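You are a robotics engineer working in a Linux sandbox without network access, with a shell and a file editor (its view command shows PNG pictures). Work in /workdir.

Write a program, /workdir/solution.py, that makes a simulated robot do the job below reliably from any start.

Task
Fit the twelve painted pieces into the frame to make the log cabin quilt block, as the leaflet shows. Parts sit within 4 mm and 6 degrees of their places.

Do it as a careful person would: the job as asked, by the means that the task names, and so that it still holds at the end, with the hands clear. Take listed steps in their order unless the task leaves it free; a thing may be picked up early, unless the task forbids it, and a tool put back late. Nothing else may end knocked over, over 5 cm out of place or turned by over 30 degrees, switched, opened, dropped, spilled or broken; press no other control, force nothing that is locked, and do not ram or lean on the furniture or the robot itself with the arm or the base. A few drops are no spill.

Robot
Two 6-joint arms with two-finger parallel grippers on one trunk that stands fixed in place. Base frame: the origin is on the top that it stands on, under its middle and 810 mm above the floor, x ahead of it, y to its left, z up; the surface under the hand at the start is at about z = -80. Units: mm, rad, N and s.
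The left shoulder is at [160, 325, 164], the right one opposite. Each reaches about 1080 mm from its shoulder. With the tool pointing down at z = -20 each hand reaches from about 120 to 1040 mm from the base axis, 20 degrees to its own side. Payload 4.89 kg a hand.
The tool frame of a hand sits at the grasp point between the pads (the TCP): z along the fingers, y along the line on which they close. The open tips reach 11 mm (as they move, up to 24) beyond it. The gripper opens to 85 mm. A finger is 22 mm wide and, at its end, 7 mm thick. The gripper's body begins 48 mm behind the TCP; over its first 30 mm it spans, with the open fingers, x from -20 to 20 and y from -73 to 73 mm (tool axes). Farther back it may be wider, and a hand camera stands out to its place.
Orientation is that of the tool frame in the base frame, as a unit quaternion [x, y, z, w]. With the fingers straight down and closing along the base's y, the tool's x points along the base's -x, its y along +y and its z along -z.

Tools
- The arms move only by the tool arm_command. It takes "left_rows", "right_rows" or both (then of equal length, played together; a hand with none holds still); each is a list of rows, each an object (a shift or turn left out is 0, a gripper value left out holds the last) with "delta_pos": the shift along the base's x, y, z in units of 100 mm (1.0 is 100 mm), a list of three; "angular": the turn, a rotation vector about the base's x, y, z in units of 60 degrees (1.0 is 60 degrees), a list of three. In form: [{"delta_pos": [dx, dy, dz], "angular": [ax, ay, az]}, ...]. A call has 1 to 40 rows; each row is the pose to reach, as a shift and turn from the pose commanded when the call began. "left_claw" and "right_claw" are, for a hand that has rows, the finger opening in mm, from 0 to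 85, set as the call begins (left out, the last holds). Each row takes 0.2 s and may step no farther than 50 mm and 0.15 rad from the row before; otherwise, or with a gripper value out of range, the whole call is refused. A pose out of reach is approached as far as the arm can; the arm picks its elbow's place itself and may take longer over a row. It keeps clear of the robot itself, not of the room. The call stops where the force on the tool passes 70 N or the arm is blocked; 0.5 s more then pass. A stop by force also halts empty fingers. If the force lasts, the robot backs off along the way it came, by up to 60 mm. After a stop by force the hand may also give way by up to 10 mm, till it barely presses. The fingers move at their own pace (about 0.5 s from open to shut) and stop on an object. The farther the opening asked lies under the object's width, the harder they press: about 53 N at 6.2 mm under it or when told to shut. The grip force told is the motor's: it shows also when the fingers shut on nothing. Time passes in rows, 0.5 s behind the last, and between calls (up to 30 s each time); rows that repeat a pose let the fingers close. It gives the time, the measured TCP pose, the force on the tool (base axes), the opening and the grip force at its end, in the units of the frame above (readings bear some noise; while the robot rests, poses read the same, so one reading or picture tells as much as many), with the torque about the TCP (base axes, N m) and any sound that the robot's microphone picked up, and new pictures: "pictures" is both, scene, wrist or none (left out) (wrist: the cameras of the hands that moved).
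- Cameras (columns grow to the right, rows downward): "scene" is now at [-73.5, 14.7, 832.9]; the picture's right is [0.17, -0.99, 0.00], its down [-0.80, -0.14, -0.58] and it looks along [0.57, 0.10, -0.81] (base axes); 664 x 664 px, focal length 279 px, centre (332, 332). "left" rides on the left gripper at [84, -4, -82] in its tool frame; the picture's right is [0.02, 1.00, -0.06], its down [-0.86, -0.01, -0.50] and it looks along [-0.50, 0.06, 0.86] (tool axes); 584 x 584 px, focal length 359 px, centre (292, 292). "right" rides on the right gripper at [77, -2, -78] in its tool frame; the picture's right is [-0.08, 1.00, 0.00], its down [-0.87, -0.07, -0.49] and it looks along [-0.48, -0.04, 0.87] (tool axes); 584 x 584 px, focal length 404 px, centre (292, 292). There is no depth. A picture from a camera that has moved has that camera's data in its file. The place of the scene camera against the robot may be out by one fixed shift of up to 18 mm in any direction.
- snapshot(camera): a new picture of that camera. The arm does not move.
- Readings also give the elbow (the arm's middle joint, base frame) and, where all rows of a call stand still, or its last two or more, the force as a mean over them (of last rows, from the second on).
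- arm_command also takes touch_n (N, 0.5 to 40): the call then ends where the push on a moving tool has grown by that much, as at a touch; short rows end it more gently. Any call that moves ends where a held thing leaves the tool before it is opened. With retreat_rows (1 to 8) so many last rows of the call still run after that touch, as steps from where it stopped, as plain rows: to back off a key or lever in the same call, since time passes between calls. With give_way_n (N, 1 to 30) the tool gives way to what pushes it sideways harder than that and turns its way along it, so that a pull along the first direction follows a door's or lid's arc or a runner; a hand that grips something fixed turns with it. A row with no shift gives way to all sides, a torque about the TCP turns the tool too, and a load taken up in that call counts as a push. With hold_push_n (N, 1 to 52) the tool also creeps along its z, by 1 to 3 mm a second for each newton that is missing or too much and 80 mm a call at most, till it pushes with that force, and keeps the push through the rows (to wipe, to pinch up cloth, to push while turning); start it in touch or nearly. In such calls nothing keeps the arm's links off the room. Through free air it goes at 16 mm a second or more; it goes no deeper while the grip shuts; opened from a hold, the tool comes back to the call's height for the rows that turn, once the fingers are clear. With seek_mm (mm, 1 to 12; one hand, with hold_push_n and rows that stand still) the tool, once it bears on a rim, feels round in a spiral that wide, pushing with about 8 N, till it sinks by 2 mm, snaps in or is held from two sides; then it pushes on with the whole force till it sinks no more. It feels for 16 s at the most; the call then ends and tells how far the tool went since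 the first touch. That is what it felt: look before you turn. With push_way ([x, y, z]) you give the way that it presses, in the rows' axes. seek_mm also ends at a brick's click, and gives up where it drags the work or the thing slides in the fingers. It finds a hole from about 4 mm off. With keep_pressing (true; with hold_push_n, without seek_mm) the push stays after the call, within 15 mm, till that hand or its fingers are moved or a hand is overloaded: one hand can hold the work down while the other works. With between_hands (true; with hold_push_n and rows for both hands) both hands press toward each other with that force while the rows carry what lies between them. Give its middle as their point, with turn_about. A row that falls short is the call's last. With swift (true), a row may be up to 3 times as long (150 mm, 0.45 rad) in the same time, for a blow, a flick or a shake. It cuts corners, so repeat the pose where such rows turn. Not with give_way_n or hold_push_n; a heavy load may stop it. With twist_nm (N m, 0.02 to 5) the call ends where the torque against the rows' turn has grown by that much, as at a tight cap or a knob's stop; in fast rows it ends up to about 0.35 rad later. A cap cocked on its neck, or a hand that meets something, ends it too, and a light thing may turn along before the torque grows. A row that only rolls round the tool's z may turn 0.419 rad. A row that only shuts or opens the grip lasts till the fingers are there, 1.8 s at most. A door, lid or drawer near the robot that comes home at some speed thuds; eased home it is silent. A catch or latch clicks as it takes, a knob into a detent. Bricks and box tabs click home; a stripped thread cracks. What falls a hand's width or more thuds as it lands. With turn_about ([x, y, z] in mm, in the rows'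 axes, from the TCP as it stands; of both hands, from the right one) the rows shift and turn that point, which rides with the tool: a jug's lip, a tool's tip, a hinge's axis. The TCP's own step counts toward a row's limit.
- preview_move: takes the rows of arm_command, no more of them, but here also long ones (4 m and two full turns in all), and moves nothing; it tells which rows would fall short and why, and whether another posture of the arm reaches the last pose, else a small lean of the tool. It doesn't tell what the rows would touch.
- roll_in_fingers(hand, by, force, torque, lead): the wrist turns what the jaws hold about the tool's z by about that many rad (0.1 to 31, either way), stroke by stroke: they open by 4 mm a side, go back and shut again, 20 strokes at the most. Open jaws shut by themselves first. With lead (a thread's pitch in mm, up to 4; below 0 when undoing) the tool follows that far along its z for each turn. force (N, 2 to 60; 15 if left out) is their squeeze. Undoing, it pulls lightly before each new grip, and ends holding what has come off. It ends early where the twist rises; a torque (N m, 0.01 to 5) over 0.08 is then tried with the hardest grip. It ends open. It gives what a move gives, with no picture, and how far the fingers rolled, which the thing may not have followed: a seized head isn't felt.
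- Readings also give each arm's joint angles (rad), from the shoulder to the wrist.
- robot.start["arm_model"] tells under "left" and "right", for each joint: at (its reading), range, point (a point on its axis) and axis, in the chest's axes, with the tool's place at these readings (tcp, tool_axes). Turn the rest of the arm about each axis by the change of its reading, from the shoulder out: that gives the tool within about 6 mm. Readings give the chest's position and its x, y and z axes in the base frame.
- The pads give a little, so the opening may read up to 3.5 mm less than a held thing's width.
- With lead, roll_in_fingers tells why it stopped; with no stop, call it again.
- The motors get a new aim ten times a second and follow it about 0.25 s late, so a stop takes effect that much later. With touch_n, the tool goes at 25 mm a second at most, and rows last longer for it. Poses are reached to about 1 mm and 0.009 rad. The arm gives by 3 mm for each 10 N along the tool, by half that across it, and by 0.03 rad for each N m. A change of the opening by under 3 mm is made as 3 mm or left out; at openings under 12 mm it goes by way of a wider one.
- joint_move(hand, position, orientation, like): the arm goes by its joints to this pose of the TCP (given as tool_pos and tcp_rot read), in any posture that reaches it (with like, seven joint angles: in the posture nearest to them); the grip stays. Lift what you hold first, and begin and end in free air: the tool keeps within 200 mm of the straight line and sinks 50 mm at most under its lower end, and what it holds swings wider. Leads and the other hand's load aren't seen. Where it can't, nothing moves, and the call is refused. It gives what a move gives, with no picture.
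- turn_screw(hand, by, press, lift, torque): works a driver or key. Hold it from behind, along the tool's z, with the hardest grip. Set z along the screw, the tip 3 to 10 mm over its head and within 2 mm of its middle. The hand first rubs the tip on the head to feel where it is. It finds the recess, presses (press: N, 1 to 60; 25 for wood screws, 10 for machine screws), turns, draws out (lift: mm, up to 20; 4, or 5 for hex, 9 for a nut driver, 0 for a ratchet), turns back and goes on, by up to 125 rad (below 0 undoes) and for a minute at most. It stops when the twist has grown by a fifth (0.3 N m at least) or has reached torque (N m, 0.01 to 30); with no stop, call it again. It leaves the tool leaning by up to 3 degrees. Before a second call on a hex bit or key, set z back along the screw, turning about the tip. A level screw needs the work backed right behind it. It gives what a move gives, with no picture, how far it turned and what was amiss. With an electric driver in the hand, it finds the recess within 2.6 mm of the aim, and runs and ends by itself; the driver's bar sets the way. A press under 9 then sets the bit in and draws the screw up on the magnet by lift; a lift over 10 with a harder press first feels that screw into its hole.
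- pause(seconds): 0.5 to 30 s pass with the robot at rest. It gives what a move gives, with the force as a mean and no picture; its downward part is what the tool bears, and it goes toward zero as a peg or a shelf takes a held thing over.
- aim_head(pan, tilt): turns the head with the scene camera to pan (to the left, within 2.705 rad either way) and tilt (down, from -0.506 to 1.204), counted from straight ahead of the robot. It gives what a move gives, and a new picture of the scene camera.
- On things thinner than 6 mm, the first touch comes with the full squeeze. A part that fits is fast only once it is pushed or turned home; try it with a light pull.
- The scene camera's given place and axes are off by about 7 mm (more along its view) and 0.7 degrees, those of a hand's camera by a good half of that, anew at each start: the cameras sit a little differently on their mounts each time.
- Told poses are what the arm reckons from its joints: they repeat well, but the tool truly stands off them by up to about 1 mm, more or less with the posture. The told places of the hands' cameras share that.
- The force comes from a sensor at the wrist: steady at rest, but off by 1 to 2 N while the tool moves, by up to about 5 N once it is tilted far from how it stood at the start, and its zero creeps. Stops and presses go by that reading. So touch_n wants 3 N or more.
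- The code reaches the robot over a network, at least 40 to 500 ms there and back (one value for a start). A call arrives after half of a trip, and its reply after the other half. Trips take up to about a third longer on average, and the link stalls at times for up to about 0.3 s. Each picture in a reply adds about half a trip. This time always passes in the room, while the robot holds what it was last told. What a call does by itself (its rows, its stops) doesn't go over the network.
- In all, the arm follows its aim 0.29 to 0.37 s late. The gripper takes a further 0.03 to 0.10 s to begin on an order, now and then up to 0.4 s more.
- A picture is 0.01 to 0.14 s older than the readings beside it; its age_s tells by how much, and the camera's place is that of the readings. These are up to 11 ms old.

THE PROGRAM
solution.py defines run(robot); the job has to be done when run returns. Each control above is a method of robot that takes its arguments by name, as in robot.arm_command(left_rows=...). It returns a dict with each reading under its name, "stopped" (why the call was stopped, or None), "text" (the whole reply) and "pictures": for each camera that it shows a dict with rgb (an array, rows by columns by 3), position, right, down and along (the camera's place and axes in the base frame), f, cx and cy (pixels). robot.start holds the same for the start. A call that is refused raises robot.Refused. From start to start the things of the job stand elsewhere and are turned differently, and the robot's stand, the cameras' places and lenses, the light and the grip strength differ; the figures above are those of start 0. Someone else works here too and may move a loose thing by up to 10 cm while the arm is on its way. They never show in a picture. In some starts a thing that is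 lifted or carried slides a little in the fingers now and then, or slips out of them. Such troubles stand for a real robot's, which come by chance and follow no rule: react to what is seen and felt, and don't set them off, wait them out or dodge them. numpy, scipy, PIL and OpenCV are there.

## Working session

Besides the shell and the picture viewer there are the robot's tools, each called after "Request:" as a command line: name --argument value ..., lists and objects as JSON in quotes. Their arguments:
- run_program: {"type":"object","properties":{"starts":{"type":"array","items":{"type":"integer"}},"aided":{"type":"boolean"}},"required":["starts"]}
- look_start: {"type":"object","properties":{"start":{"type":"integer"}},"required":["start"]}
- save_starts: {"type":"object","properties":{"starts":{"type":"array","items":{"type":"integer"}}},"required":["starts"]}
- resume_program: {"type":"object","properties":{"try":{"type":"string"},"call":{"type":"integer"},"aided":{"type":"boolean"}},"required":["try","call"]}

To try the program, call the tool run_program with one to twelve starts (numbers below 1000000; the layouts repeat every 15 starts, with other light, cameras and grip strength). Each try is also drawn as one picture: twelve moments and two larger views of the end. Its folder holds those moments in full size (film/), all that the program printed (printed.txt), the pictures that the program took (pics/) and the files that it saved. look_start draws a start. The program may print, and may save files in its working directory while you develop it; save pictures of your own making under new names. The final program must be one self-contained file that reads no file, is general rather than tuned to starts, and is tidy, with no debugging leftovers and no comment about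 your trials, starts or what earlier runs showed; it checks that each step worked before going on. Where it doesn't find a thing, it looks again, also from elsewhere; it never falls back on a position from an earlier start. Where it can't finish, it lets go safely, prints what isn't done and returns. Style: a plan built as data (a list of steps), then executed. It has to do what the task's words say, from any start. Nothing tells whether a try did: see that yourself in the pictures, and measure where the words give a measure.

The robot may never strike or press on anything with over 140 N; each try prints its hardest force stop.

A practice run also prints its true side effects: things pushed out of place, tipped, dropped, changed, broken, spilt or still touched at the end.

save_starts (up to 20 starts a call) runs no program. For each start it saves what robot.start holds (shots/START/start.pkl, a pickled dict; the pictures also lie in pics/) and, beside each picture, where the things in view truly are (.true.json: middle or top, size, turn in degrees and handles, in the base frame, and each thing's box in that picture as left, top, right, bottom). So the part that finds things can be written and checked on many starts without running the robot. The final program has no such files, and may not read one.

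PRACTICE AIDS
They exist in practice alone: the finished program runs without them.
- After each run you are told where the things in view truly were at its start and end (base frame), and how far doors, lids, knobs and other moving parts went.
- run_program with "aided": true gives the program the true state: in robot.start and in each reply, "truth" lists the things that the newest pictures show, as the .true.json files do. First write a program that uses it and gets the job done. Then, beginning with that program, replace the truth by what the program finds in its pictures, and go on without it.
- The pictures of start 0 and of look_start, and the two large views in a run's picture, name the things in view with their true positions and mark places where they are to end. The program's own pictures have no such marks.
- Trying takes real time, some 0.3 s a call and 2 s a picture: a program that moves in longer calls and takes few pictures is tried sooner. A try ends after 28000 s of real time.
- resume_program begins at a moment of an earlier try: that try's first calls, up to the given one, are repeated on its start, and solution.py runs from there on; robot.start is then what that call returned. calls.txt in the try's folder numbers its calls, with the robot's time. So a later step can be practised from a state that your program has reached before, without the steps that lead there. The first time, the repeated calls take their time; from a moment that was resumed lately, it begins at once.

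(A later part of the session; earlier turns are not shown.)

View /workdir/v/g0.png

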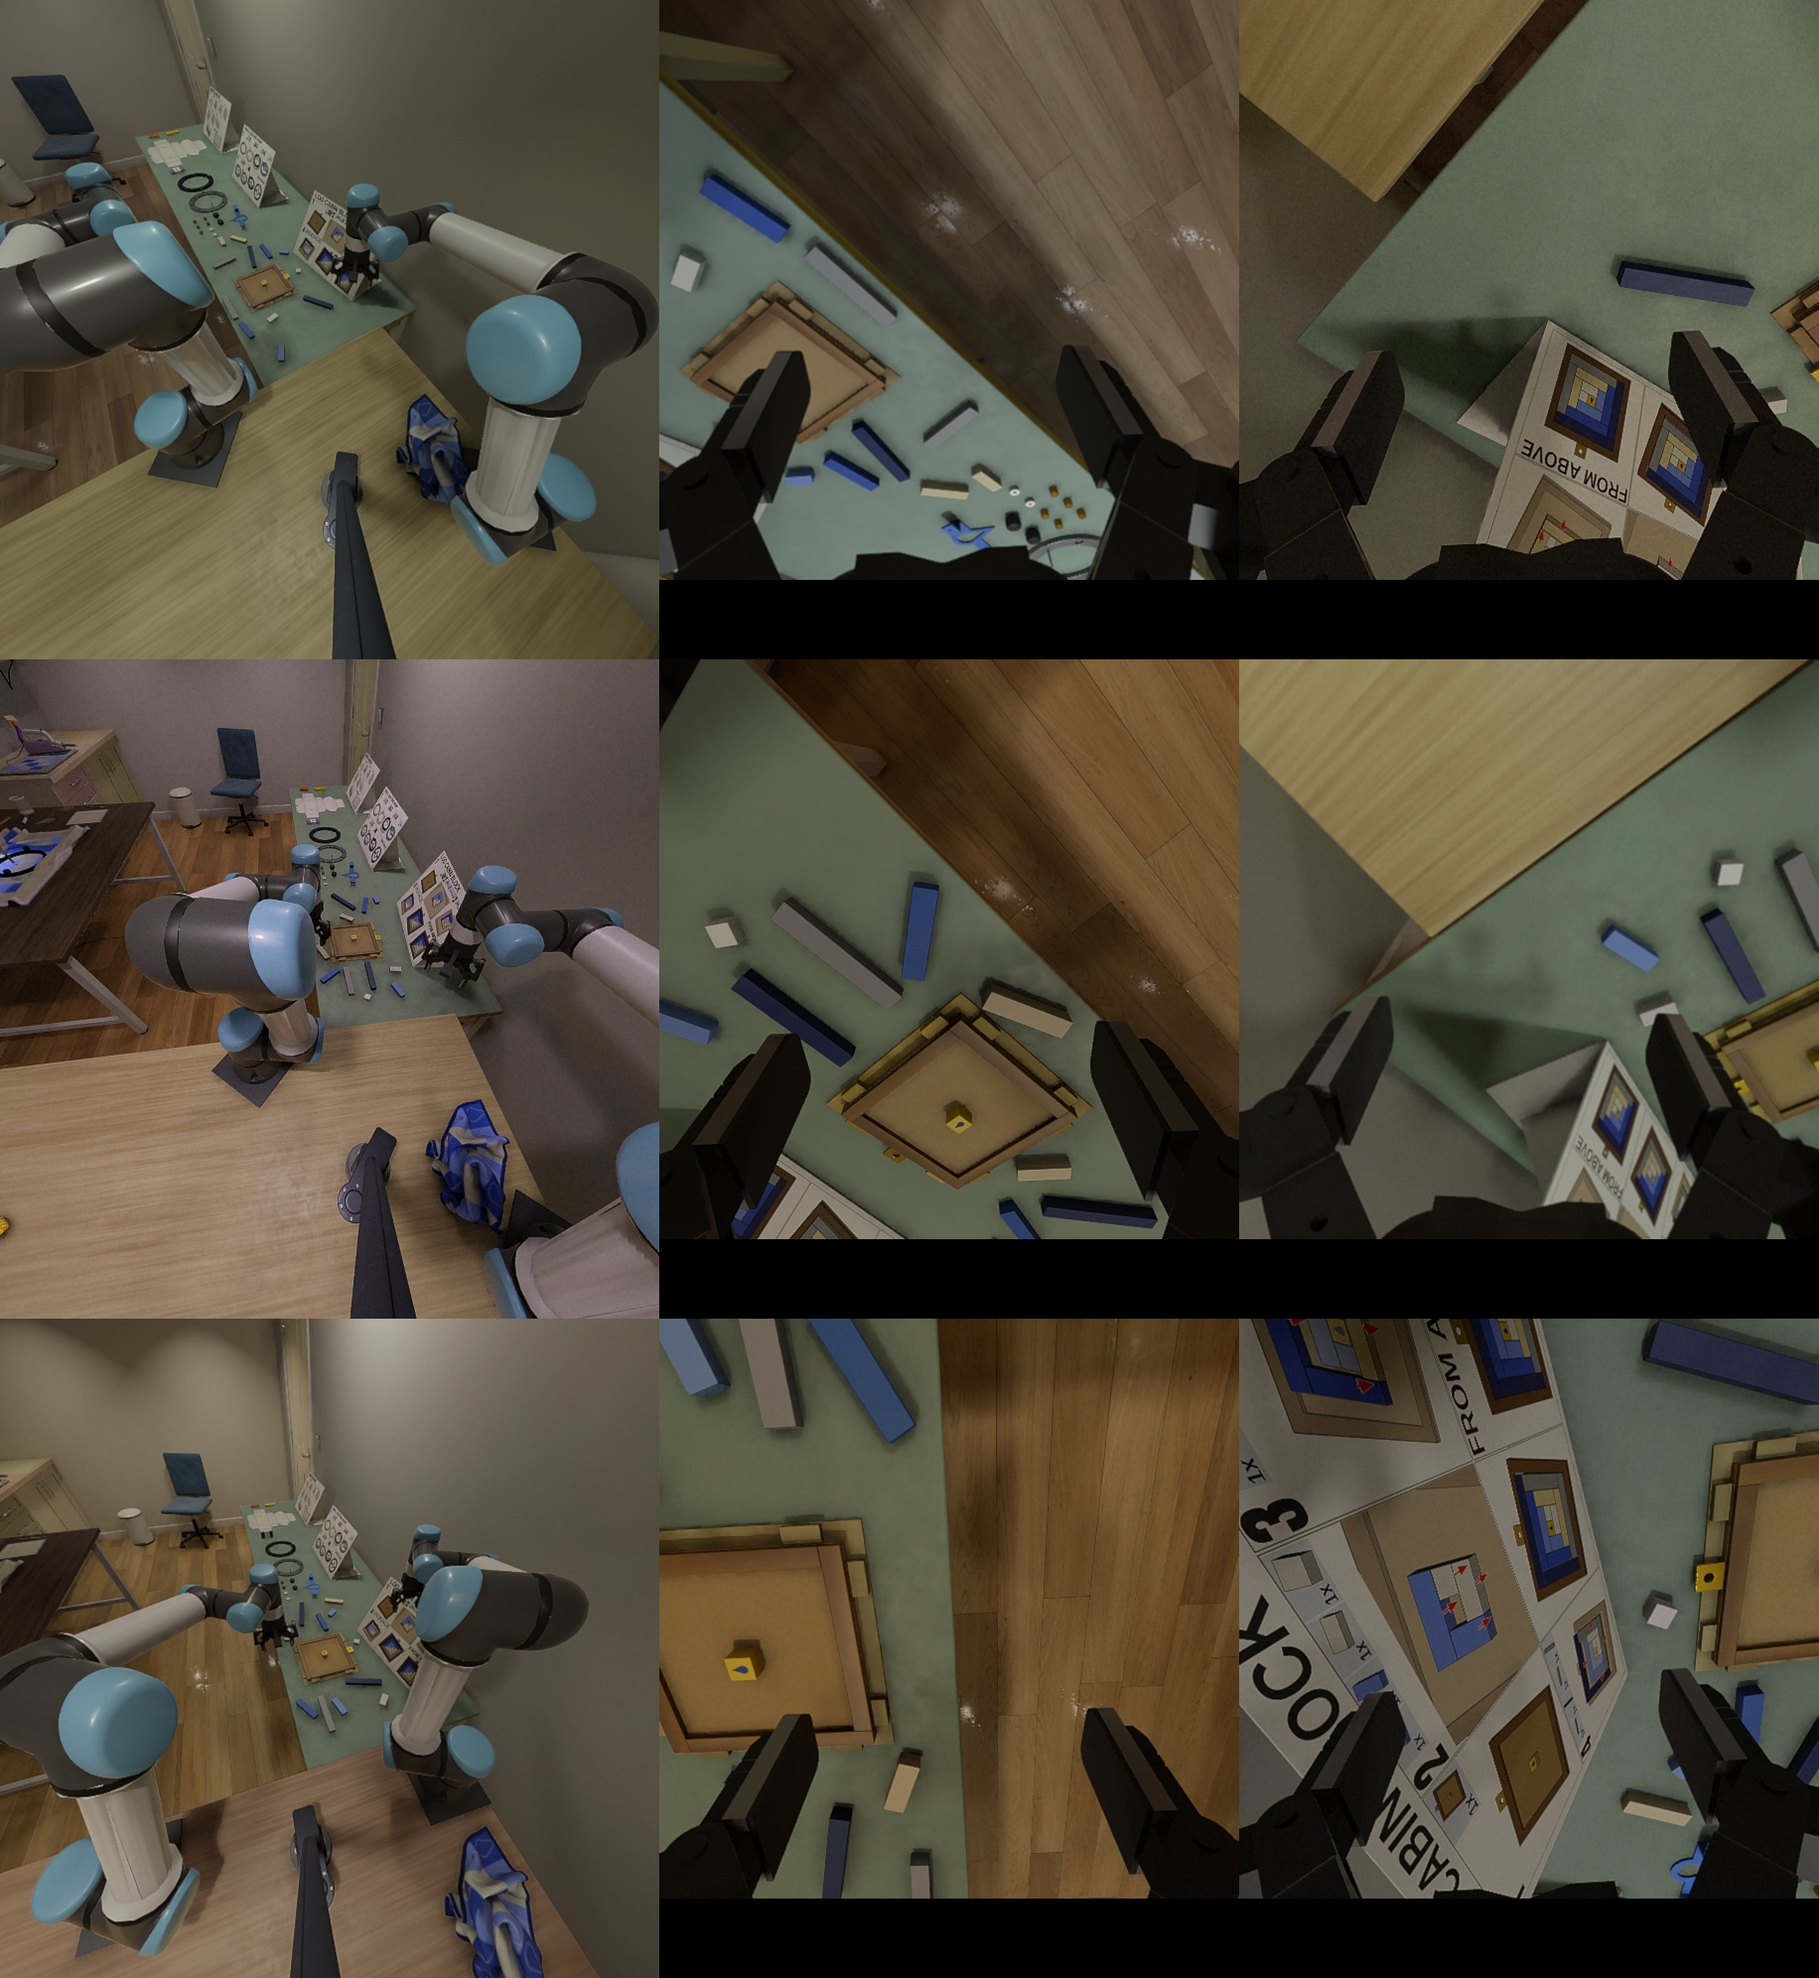

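View /workdir/v/g1.png

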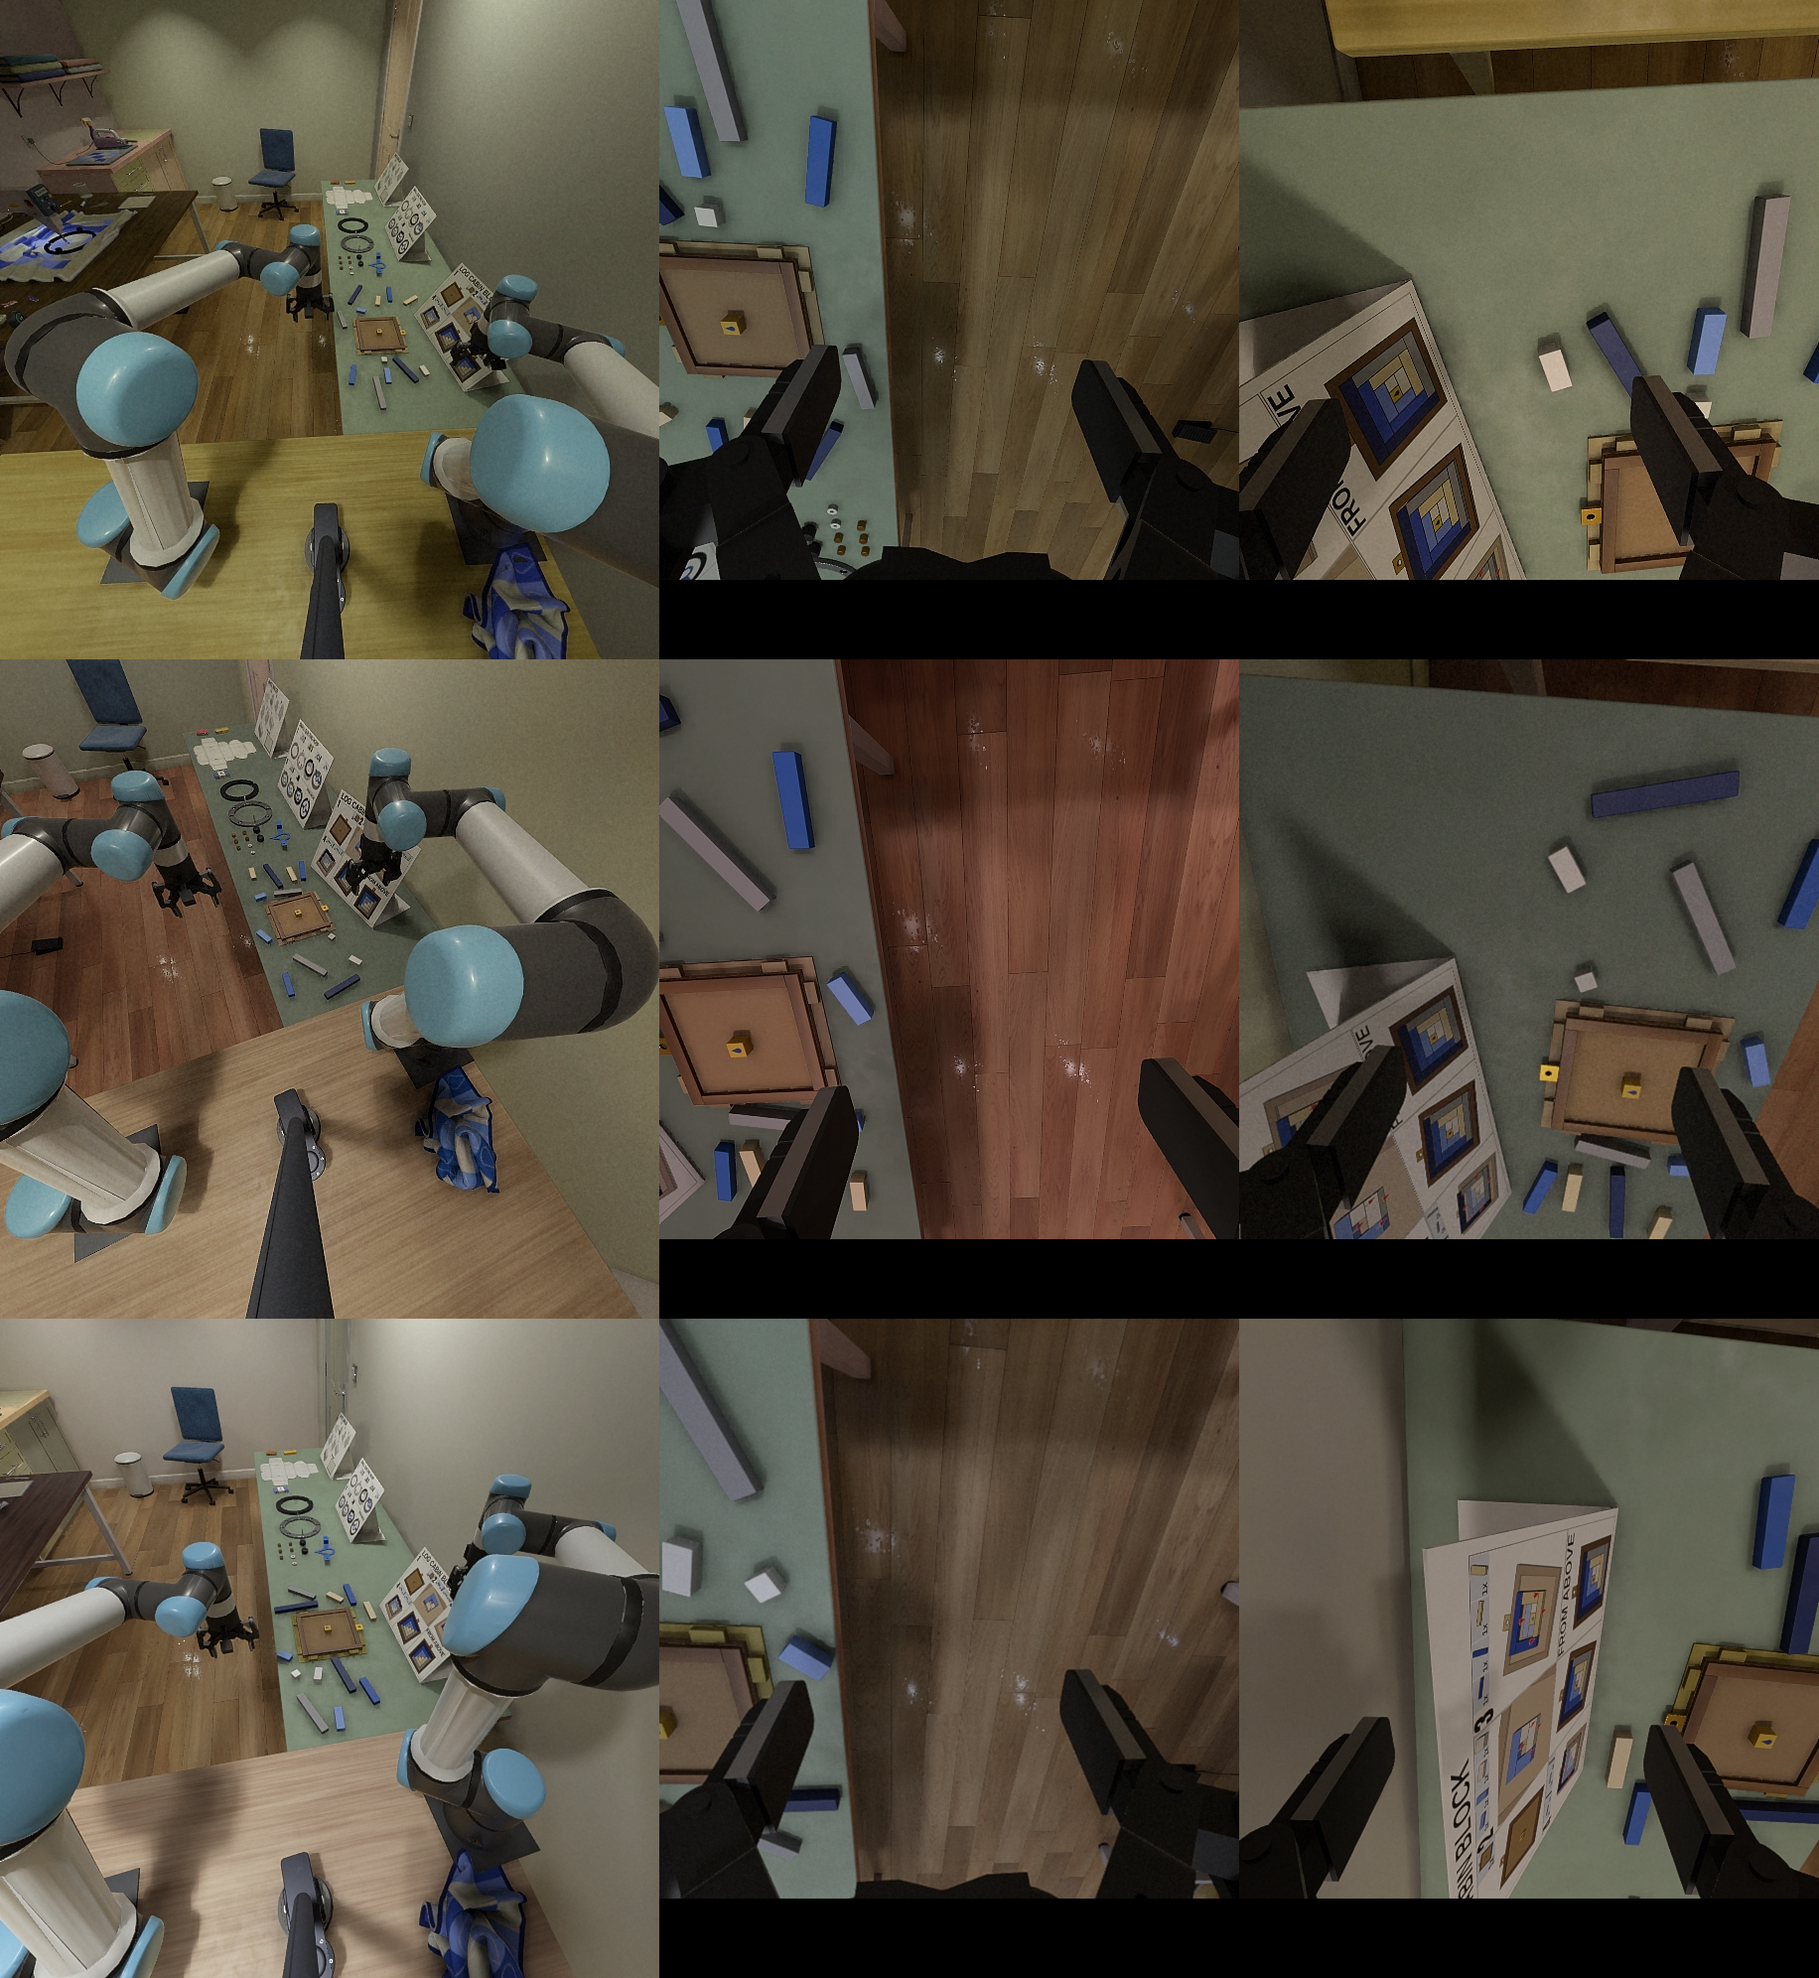

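View /workdir/v/g2.png

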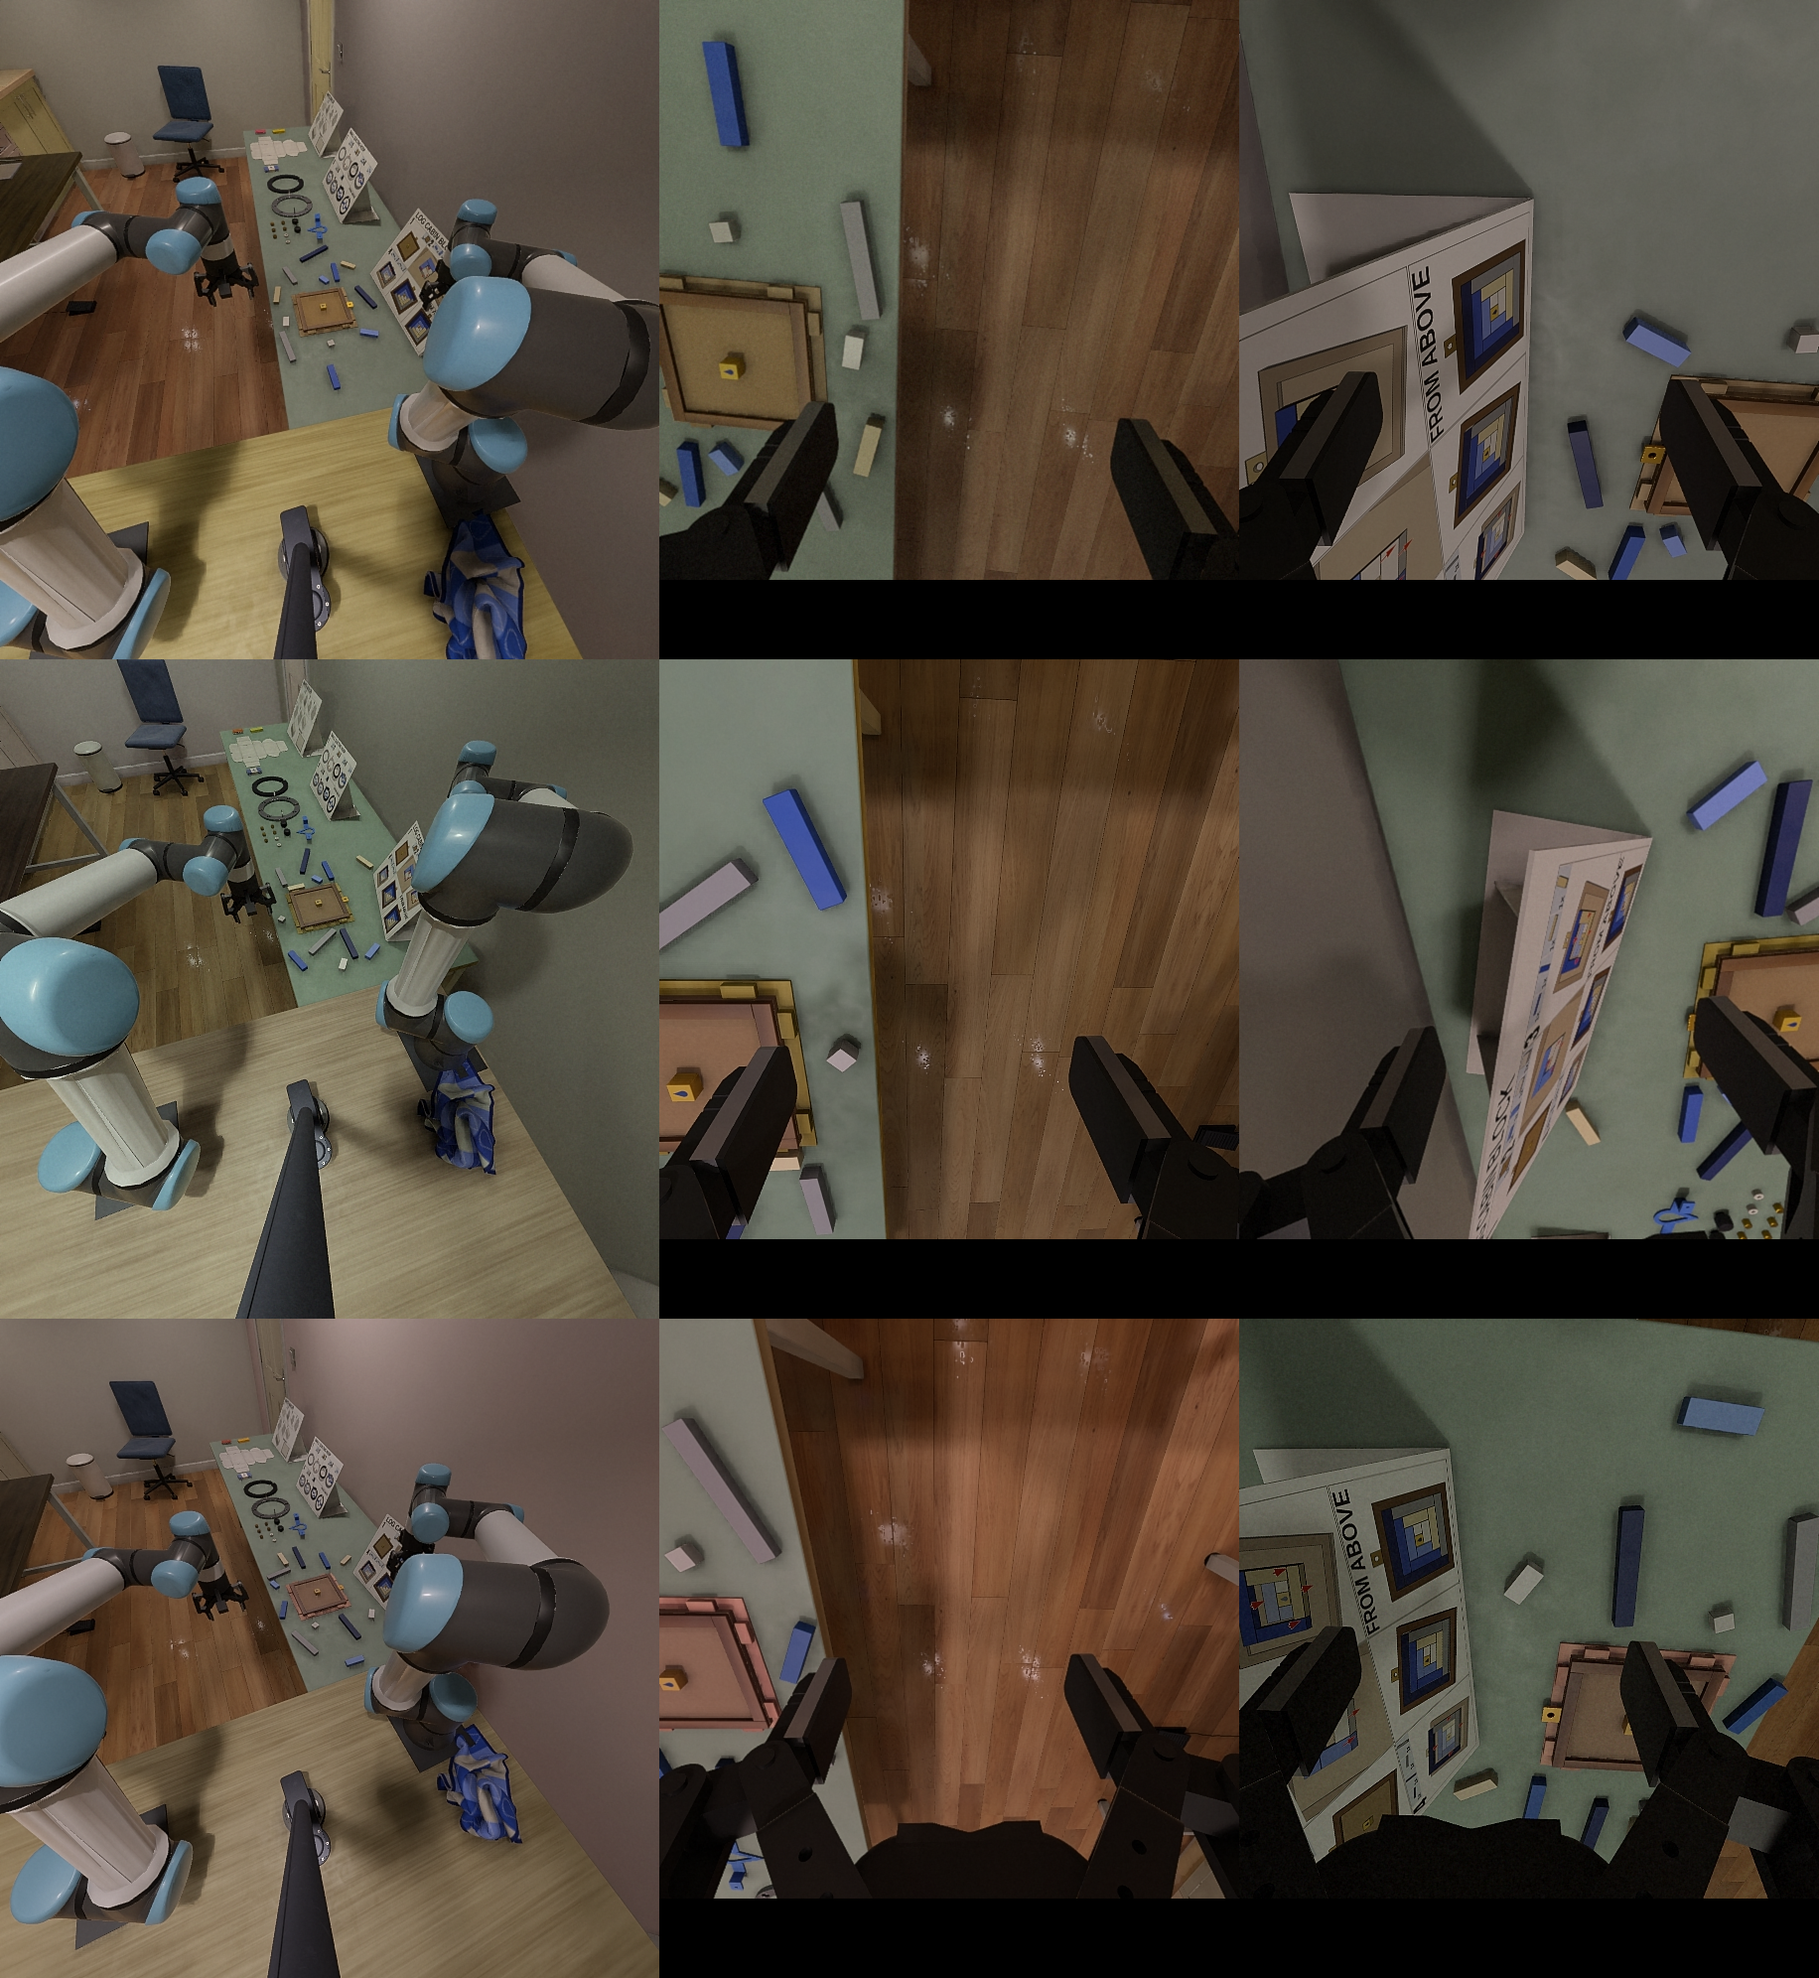

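```bash
cd /workdir; cat > plotl.py <<'E'
import json,pickle,numpy as np,cv2,sys
W=np.full((3*520,5*400,3),255,np.uint8)
for s in range(15):
    t=json.load(open(f'shots/{s}/pics/000_scene.true.json'))['things']
    d=pickle.load(open(f'shots/{s}/start.pkl','rb'))
    ox,oy=(s%5)*400,(s//5)*520
    k=0.28
    P=lambda x,y:(int(ox+230-y*k),int(oy+480-x*k))
    for o in t:
        c=o['centre'];L,w,_=o['size'];a=np.radians(o['yaw'])
        u=np.array([np.cos(a),np.sin(a)]);v=np.array([-u[1],u[0]])
        pts=[P(*(np.array(c[:2])+i*u*L/2+j*v*w/2)) for i,j in[(-1,-1),(1,-1),(1,1),(-1,1)]]
        cv2.polylines(W,[np.array(pts)],True,(0,0,0) if 'paint' in o['name'] else (0,0,255),1)
    for h,c in(('left',(255,0,0)),('right',(0,160,0))):
        cv2.circle(W,P(*d[h+'_tool_pos'][:2]),5,c,-1)
        b=d['arm_model'][h]['point'][0]
        cv2.circle(W,P(*b[:2]),8,c,1)
    cv2.putText(W,str(s),(ox+10,oy+30),0,1,(0,0,0),2)
    cv2.rectangle(W,(ox,oy),(ox+400,oy+520),(0,0,0),1)
    ps=[o for o in t if 'paint' in o['name']]
    lf=[o for o in t if 'paint' not in o['name']]
    dl=[np.hypot(o['centre'][0]-60,o['centre'][1]-420) for o in ps]
    dr=[np.hypot(o['centre'][0]-60,o['centre'][1]+420) for o in ps]
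    print(s,len(ps),ps[-1]['size'],ps[-1]['foot_top_z'],[o['tilt'] for o in ps if o['tilt']],'L',int(min(dl)),int(max(dl)),'R',int(min(dr)),int(max(dr)),[(o['name'],o['centre'],o['size'],o['yaw']) for o in lf],d['left_tool_pos'],d['right_tool_pos'],d['arm_model']['left']['point'][0])
cv2.imwrite('v/lay.png',W)
E
python3 plotl.py
```

```text
0 12 [156.0, 22.0, 17.0] [-80.0, -63.0] [] L 380 996 R 781 1488 [('block leaflet', [921.0, 146.0, 52.0], [416.0, 191.0, 263.0], -130.0)] [454.7, 636.3, 239.5] [558.9, 42.4, 192.4] [60.0, 420.0, 0.0]
1 11 [165.0, 23.0, 18.0] [-79.0, -61.0] [] L 454 1016 R 811 1414 [('block frame', [758.0, 465.0, -61.0], [200.0, 226.0, 27.0], -139.0)] [450.9, 484.9, 175.9] [471.7, 51.1, 243.5] [60.0, 420.0, 0.0]
2 12 [178.0, 25.0, 19.0] [-78.0, -59.0] [] L 621 1255 R 324 1044 [('block leaflet', [603.0, -559.0, 57.0], [426.0, 195.0, 269.0], -167.0), ('block frame', [667.0, -231.0, -59.0], [217.0, 245.0, 29.0], -178.0)] [560.8, -21.9, 169.9] [593.2, -520.4, 206.9] [60.0, 420.0, 0.0]
3 12 [156.0, 22.0, 17.0] [-75.0, -58.0] [] L 718 1255 R 446 995 [('block leaflet', [675.0, -580.0, 61.0], [429.0, 197.0, 271.0], -169.0)] [559.8, 31.2, 229.0] [407.3, -447.7, 170.8] [60.0, 420.0, 0.0]
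4 12 [165.0, 23.0, 18.0] [-73.0, -56.0] [] L 673 1233 R 325 1019 [] [559.2, 37.3, 264.6] [439.5, -405.2, 273.6] [60.0, 420.0, 0.0]
5 12 [176.0, 25.0, 19.0] [-76.0, -57.0] [180] L 677 1228 R 422 990 [('block leaflet', [674.0, -592.0, 50.0], [399.0, 183.0, 252.0], 178.0)] [558.2, 56.8, 176.8] [523.1, -590.8, 253.3] [60.0, 420.0, 0.0]
6 12 [155.0, 22.0, 17.0] [-76.0, -60.0] [] L 728 1254 R 439 1032 [('block leaflet', [667.0, -608.0, 65.0], [449.0, 206.0, 284.0], -179.0)] [559.5, 42.6, 247.8] [444.9, -516.5, 182.4] [60.0, 420.0, 0.0]
7 12 [171.0, 24.0, 18.0] [-74.0, -56.0] [] L 722 1354 R 426 1031 [('block leaflet', [681.0, -613.0, 49.0], [390.0, 179.0, 247.0], 164.0), ('block frame', [784.0, -296.0, -56.0], [208.0, 234.0, 28.0], 178.0)] [561.0, -16.3, 186.4] [531.8, -603.1, 234.8] [60.0, 420.0, 0.0]
8 12 [164.0, 23.0, 18.0] [-76.0, -58.0] [] L 786 1320 R 337 1016 [('block leaflet', [646.0, -673.0, 54.0], [412.0, 189.0, 260.0], -176.0)] [560.6, 21.2, 192.9] [452.3, -531.5, 238.9] [60.0, 420.0, 0.0]
9 12 [171.0, 24.0, 18.0] [-70.0, -52.0] [12] L 754 1289 R 364 977 [('block leaflet', [732.0, -641.0, 70.0], [444.0, 204.0, 281.0], 174.0), ('block frame', [739.0, -324.0, -53.0], [208.0, 234.0, 27.0], 175.0)] [561.0, -12.4, 177.8] [584.6, -544.8, 238.0] [60.0, 420.0, 0.0]
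10 12 [156.0, 22.0, 17.0] [-75.0, -59.0] [] L 673 1225 R 418 968 [('block leaflet', [736.0, -557.0, 59.0], [424.0, 194.0, 268.0], 179.0), ('block frame', [740.0, -232.0, -59.0], [190.0, 214.0, 25.0], 179.0)] [640.7, 90.9, 265.8] [525.9, -386.6, 262.5] [60.0, 420.0, 0.0]
11 12 [171.0, 24.0, 18.0] [-71.0, -52.0] [] L 658 1272 R 372 1061 [('block leaflet', [824.0, -579.0, 62.0], [422.0, 193.0, 266.0], 176.0)] [473.9, -24.2, 272.3] [449.9, -528.4, 200.5] [60.0, 420.0, 0.0]
12 12 [173.0, 24.0, 19.0] [-72.0, -54.0] [10] L 787 1336 R 341 1024 [('block leaflet', [637.0, -650.0, 53.0], [397.0, 182.0, 251.0], 177.0), ('block frame', [746.0, -357.0, -54.0], [210.0, 237.0, 28.0], 176.0)] [473.4, -37.0, 212.1] [536.5, -597.7, 200.0] [60.0, 420.0, 0.0]
13 12 [164.0, 23.0, 18.0] [-75.0, -57.0] [] L 576 1190 R 318 835 [('block leaflet', [533.0, -552.0, 67.0], [448.0, 205.0, 283.0], 180.0), ('block frame', [617.0, -238.0, -58.0], [200.0, 225.0, 26.0], 179.0)] [560.8, -7.8, 226.9] [443.4, -460.9, 180.1] [60.0, 420.0, 0.0]
14 12 [168.0, 24.0, 18.0] [-79.0, -61.0] [] L 366 957 R 813 1421 [('block frame', [750.0, 486.0, -62.0], [205.0, 231.0, 27.0], -136.0)] [507.8, 562.6, 165.9] [472.1, 49.0, 198.0] [60.0, 420.0, 0.0]
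```

View /workdir/v/lay.png

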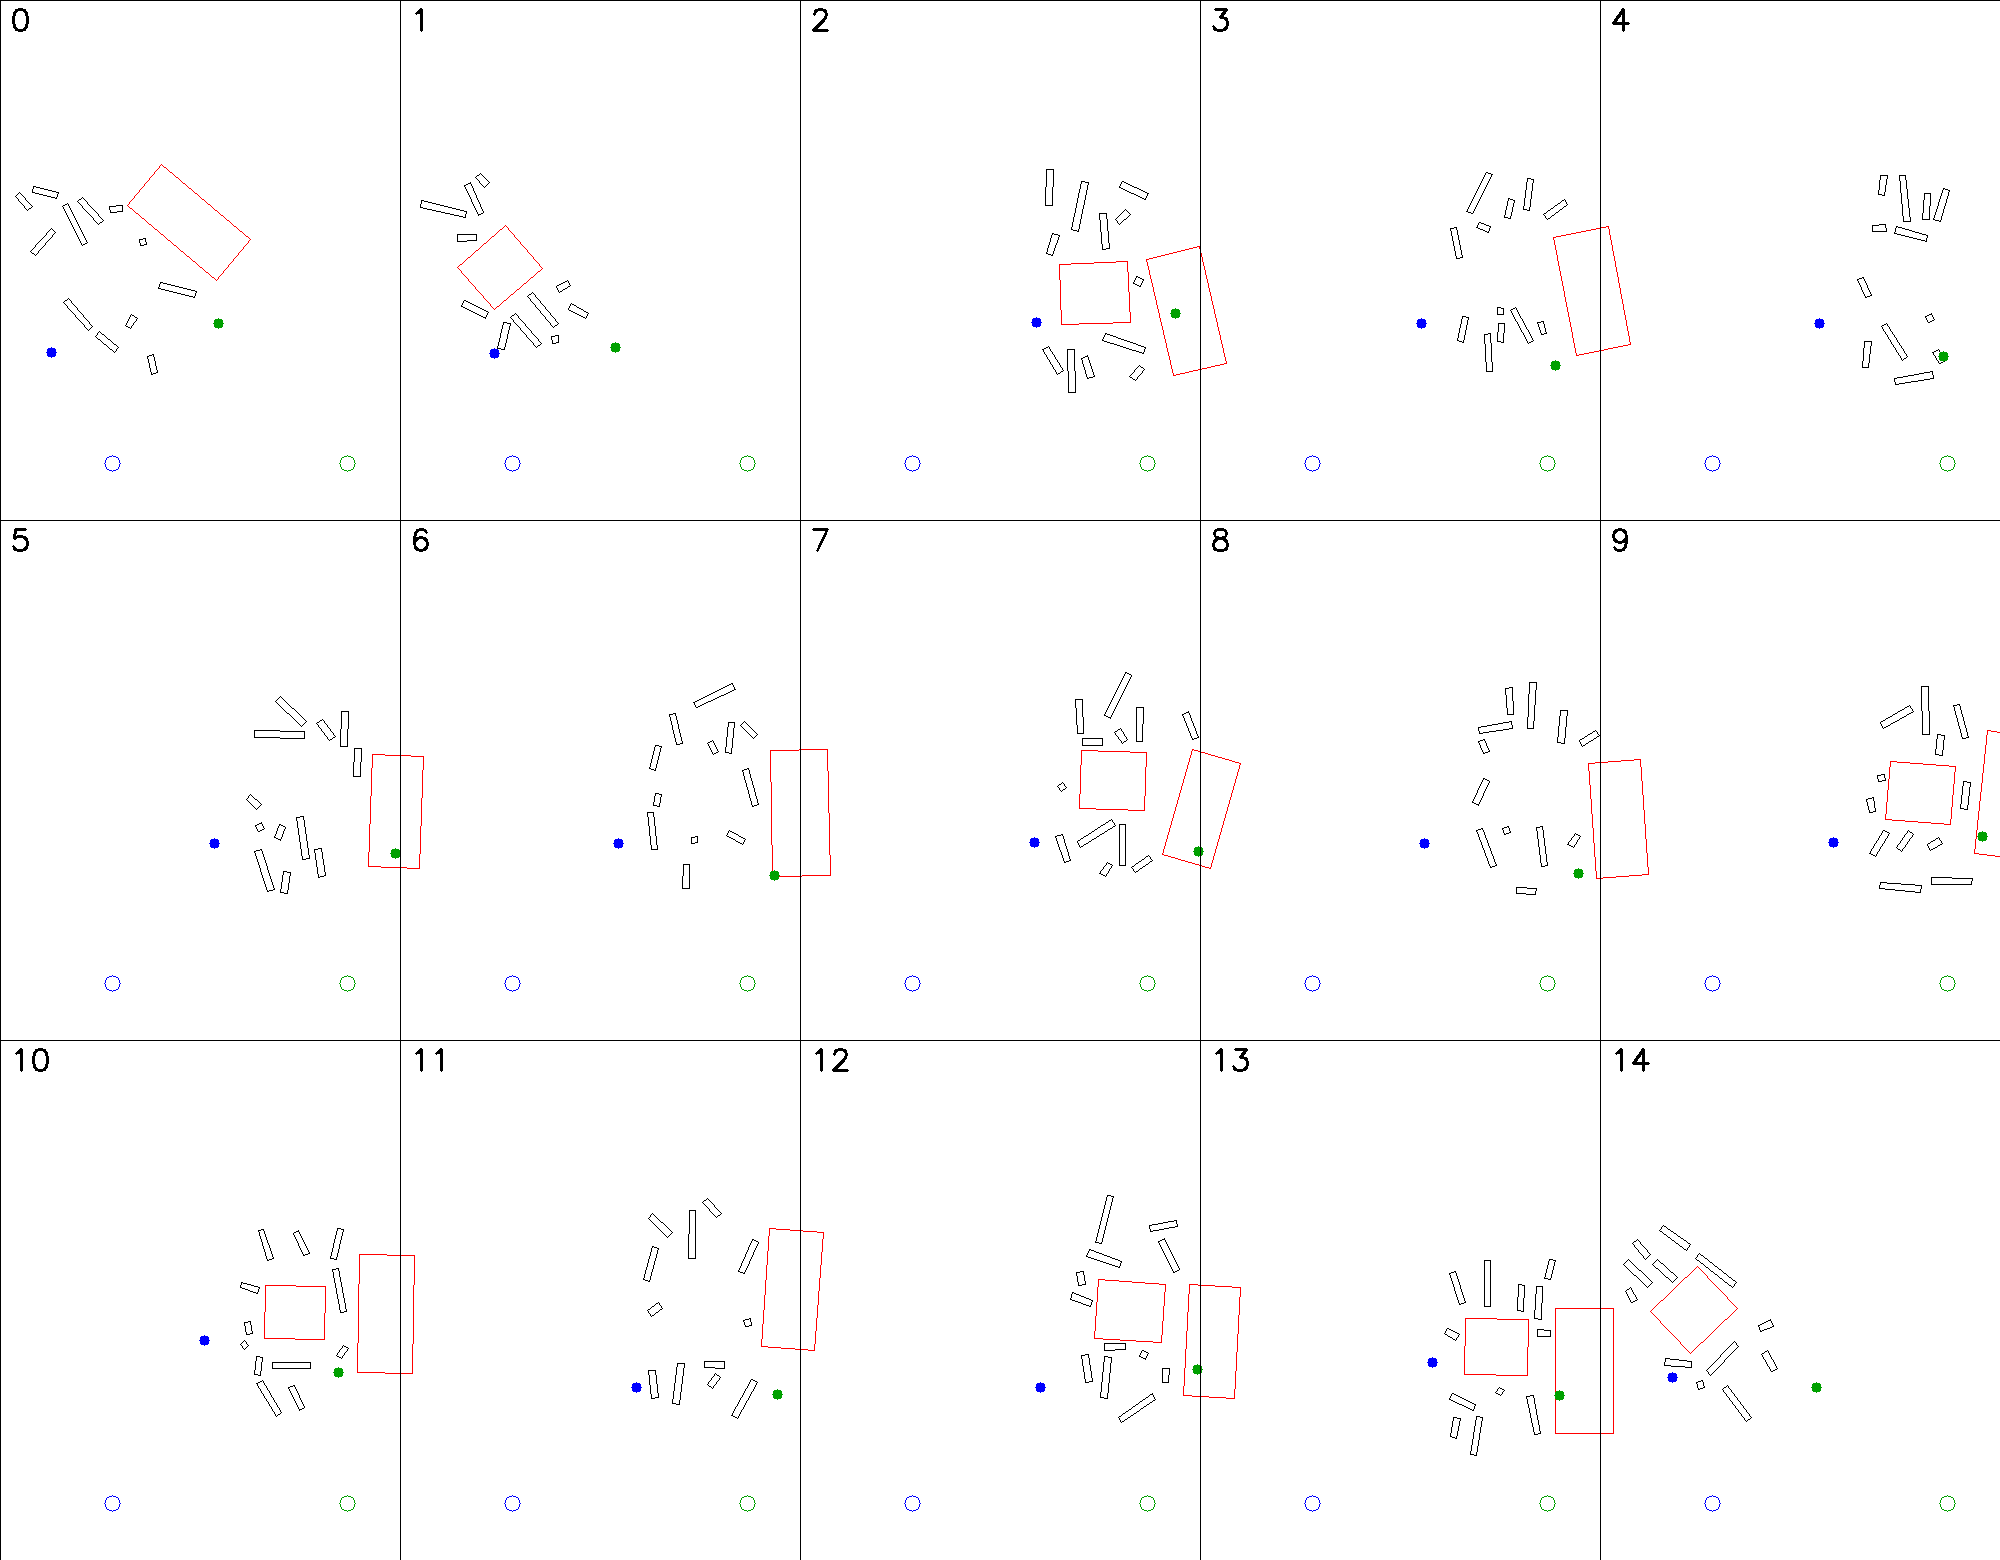

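```bash
cd /workdir; python3 -c "
from PIL import Image
import pickle,json
W=Image.new('RGB',(584*3,584*2))
for i,(s,c) in enumerate([(9,'left'),(9,'right'),(10,'right'),(12,'left'),(12,'right'),(14,'left')]):
    d=pickle.load(open(f'shots/{s}/start.pkl','rb'))
    W.paste(Image.fromarray(d['pictures'][c]['rgb']),((i%3)*584,(i//3)*584))
W.save('v/a.png')
for s in (5,9,12):
    for o in json.load(open(f'shots/{s}/pics/000_scene.true.json'))['things']:
        if o['tilt'] or 'frame' in o['name']: print(s,o)
"
```

```text
5 {'name': 'painted strip', 'centre': [949.0, -177.0, -66.0], 'size': [176.0, 25.0, 19.0], 'yaw': -91.0, 'tilt': 180, 'foot_top_z': [-76.0, -57.0], 'box': [276, 284, 321, 298]}
9 {'name': 'painted square', 'centre': [793.0, -183.0, -59.0], 'size': [24.0, 24.0, 18.0], 'yaw': -82.0, 'tilt': 12, 'foot_top_z': [-71.0, -48.0], 'box': [274, 271, 282, 279]}
9 {'name': 'block frame', 'centre': [739.0, -324.0, -53.0], 'size': [208.0, 234.0, 27.0], 'yaw': 175.0, 'tilt': 0, 'foot_top_z': [-66.0, -39.0], 'box': [281, 252, 343, 300]}
12 {'name': 'painted strip', 'centre': [618.0, -304.0, -61.0], 'size': [74.0, 24.0, 19.0], 'yaw': 92.0, 'tilt': 10, 'foot_top_z': [-73.0, -49.0], 'box': [325, 362, 343, 373]}
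12 {'name': 'block frame', 'centre': [746.0, -357.0, -54.0], 'size': [210.0, 237.0, 28.0], 'yaw': 176.0, 'tilt': 0, 'foot_top_z': [-68.0, -40.0], 'box': [305, 325, 361, 368]}
```

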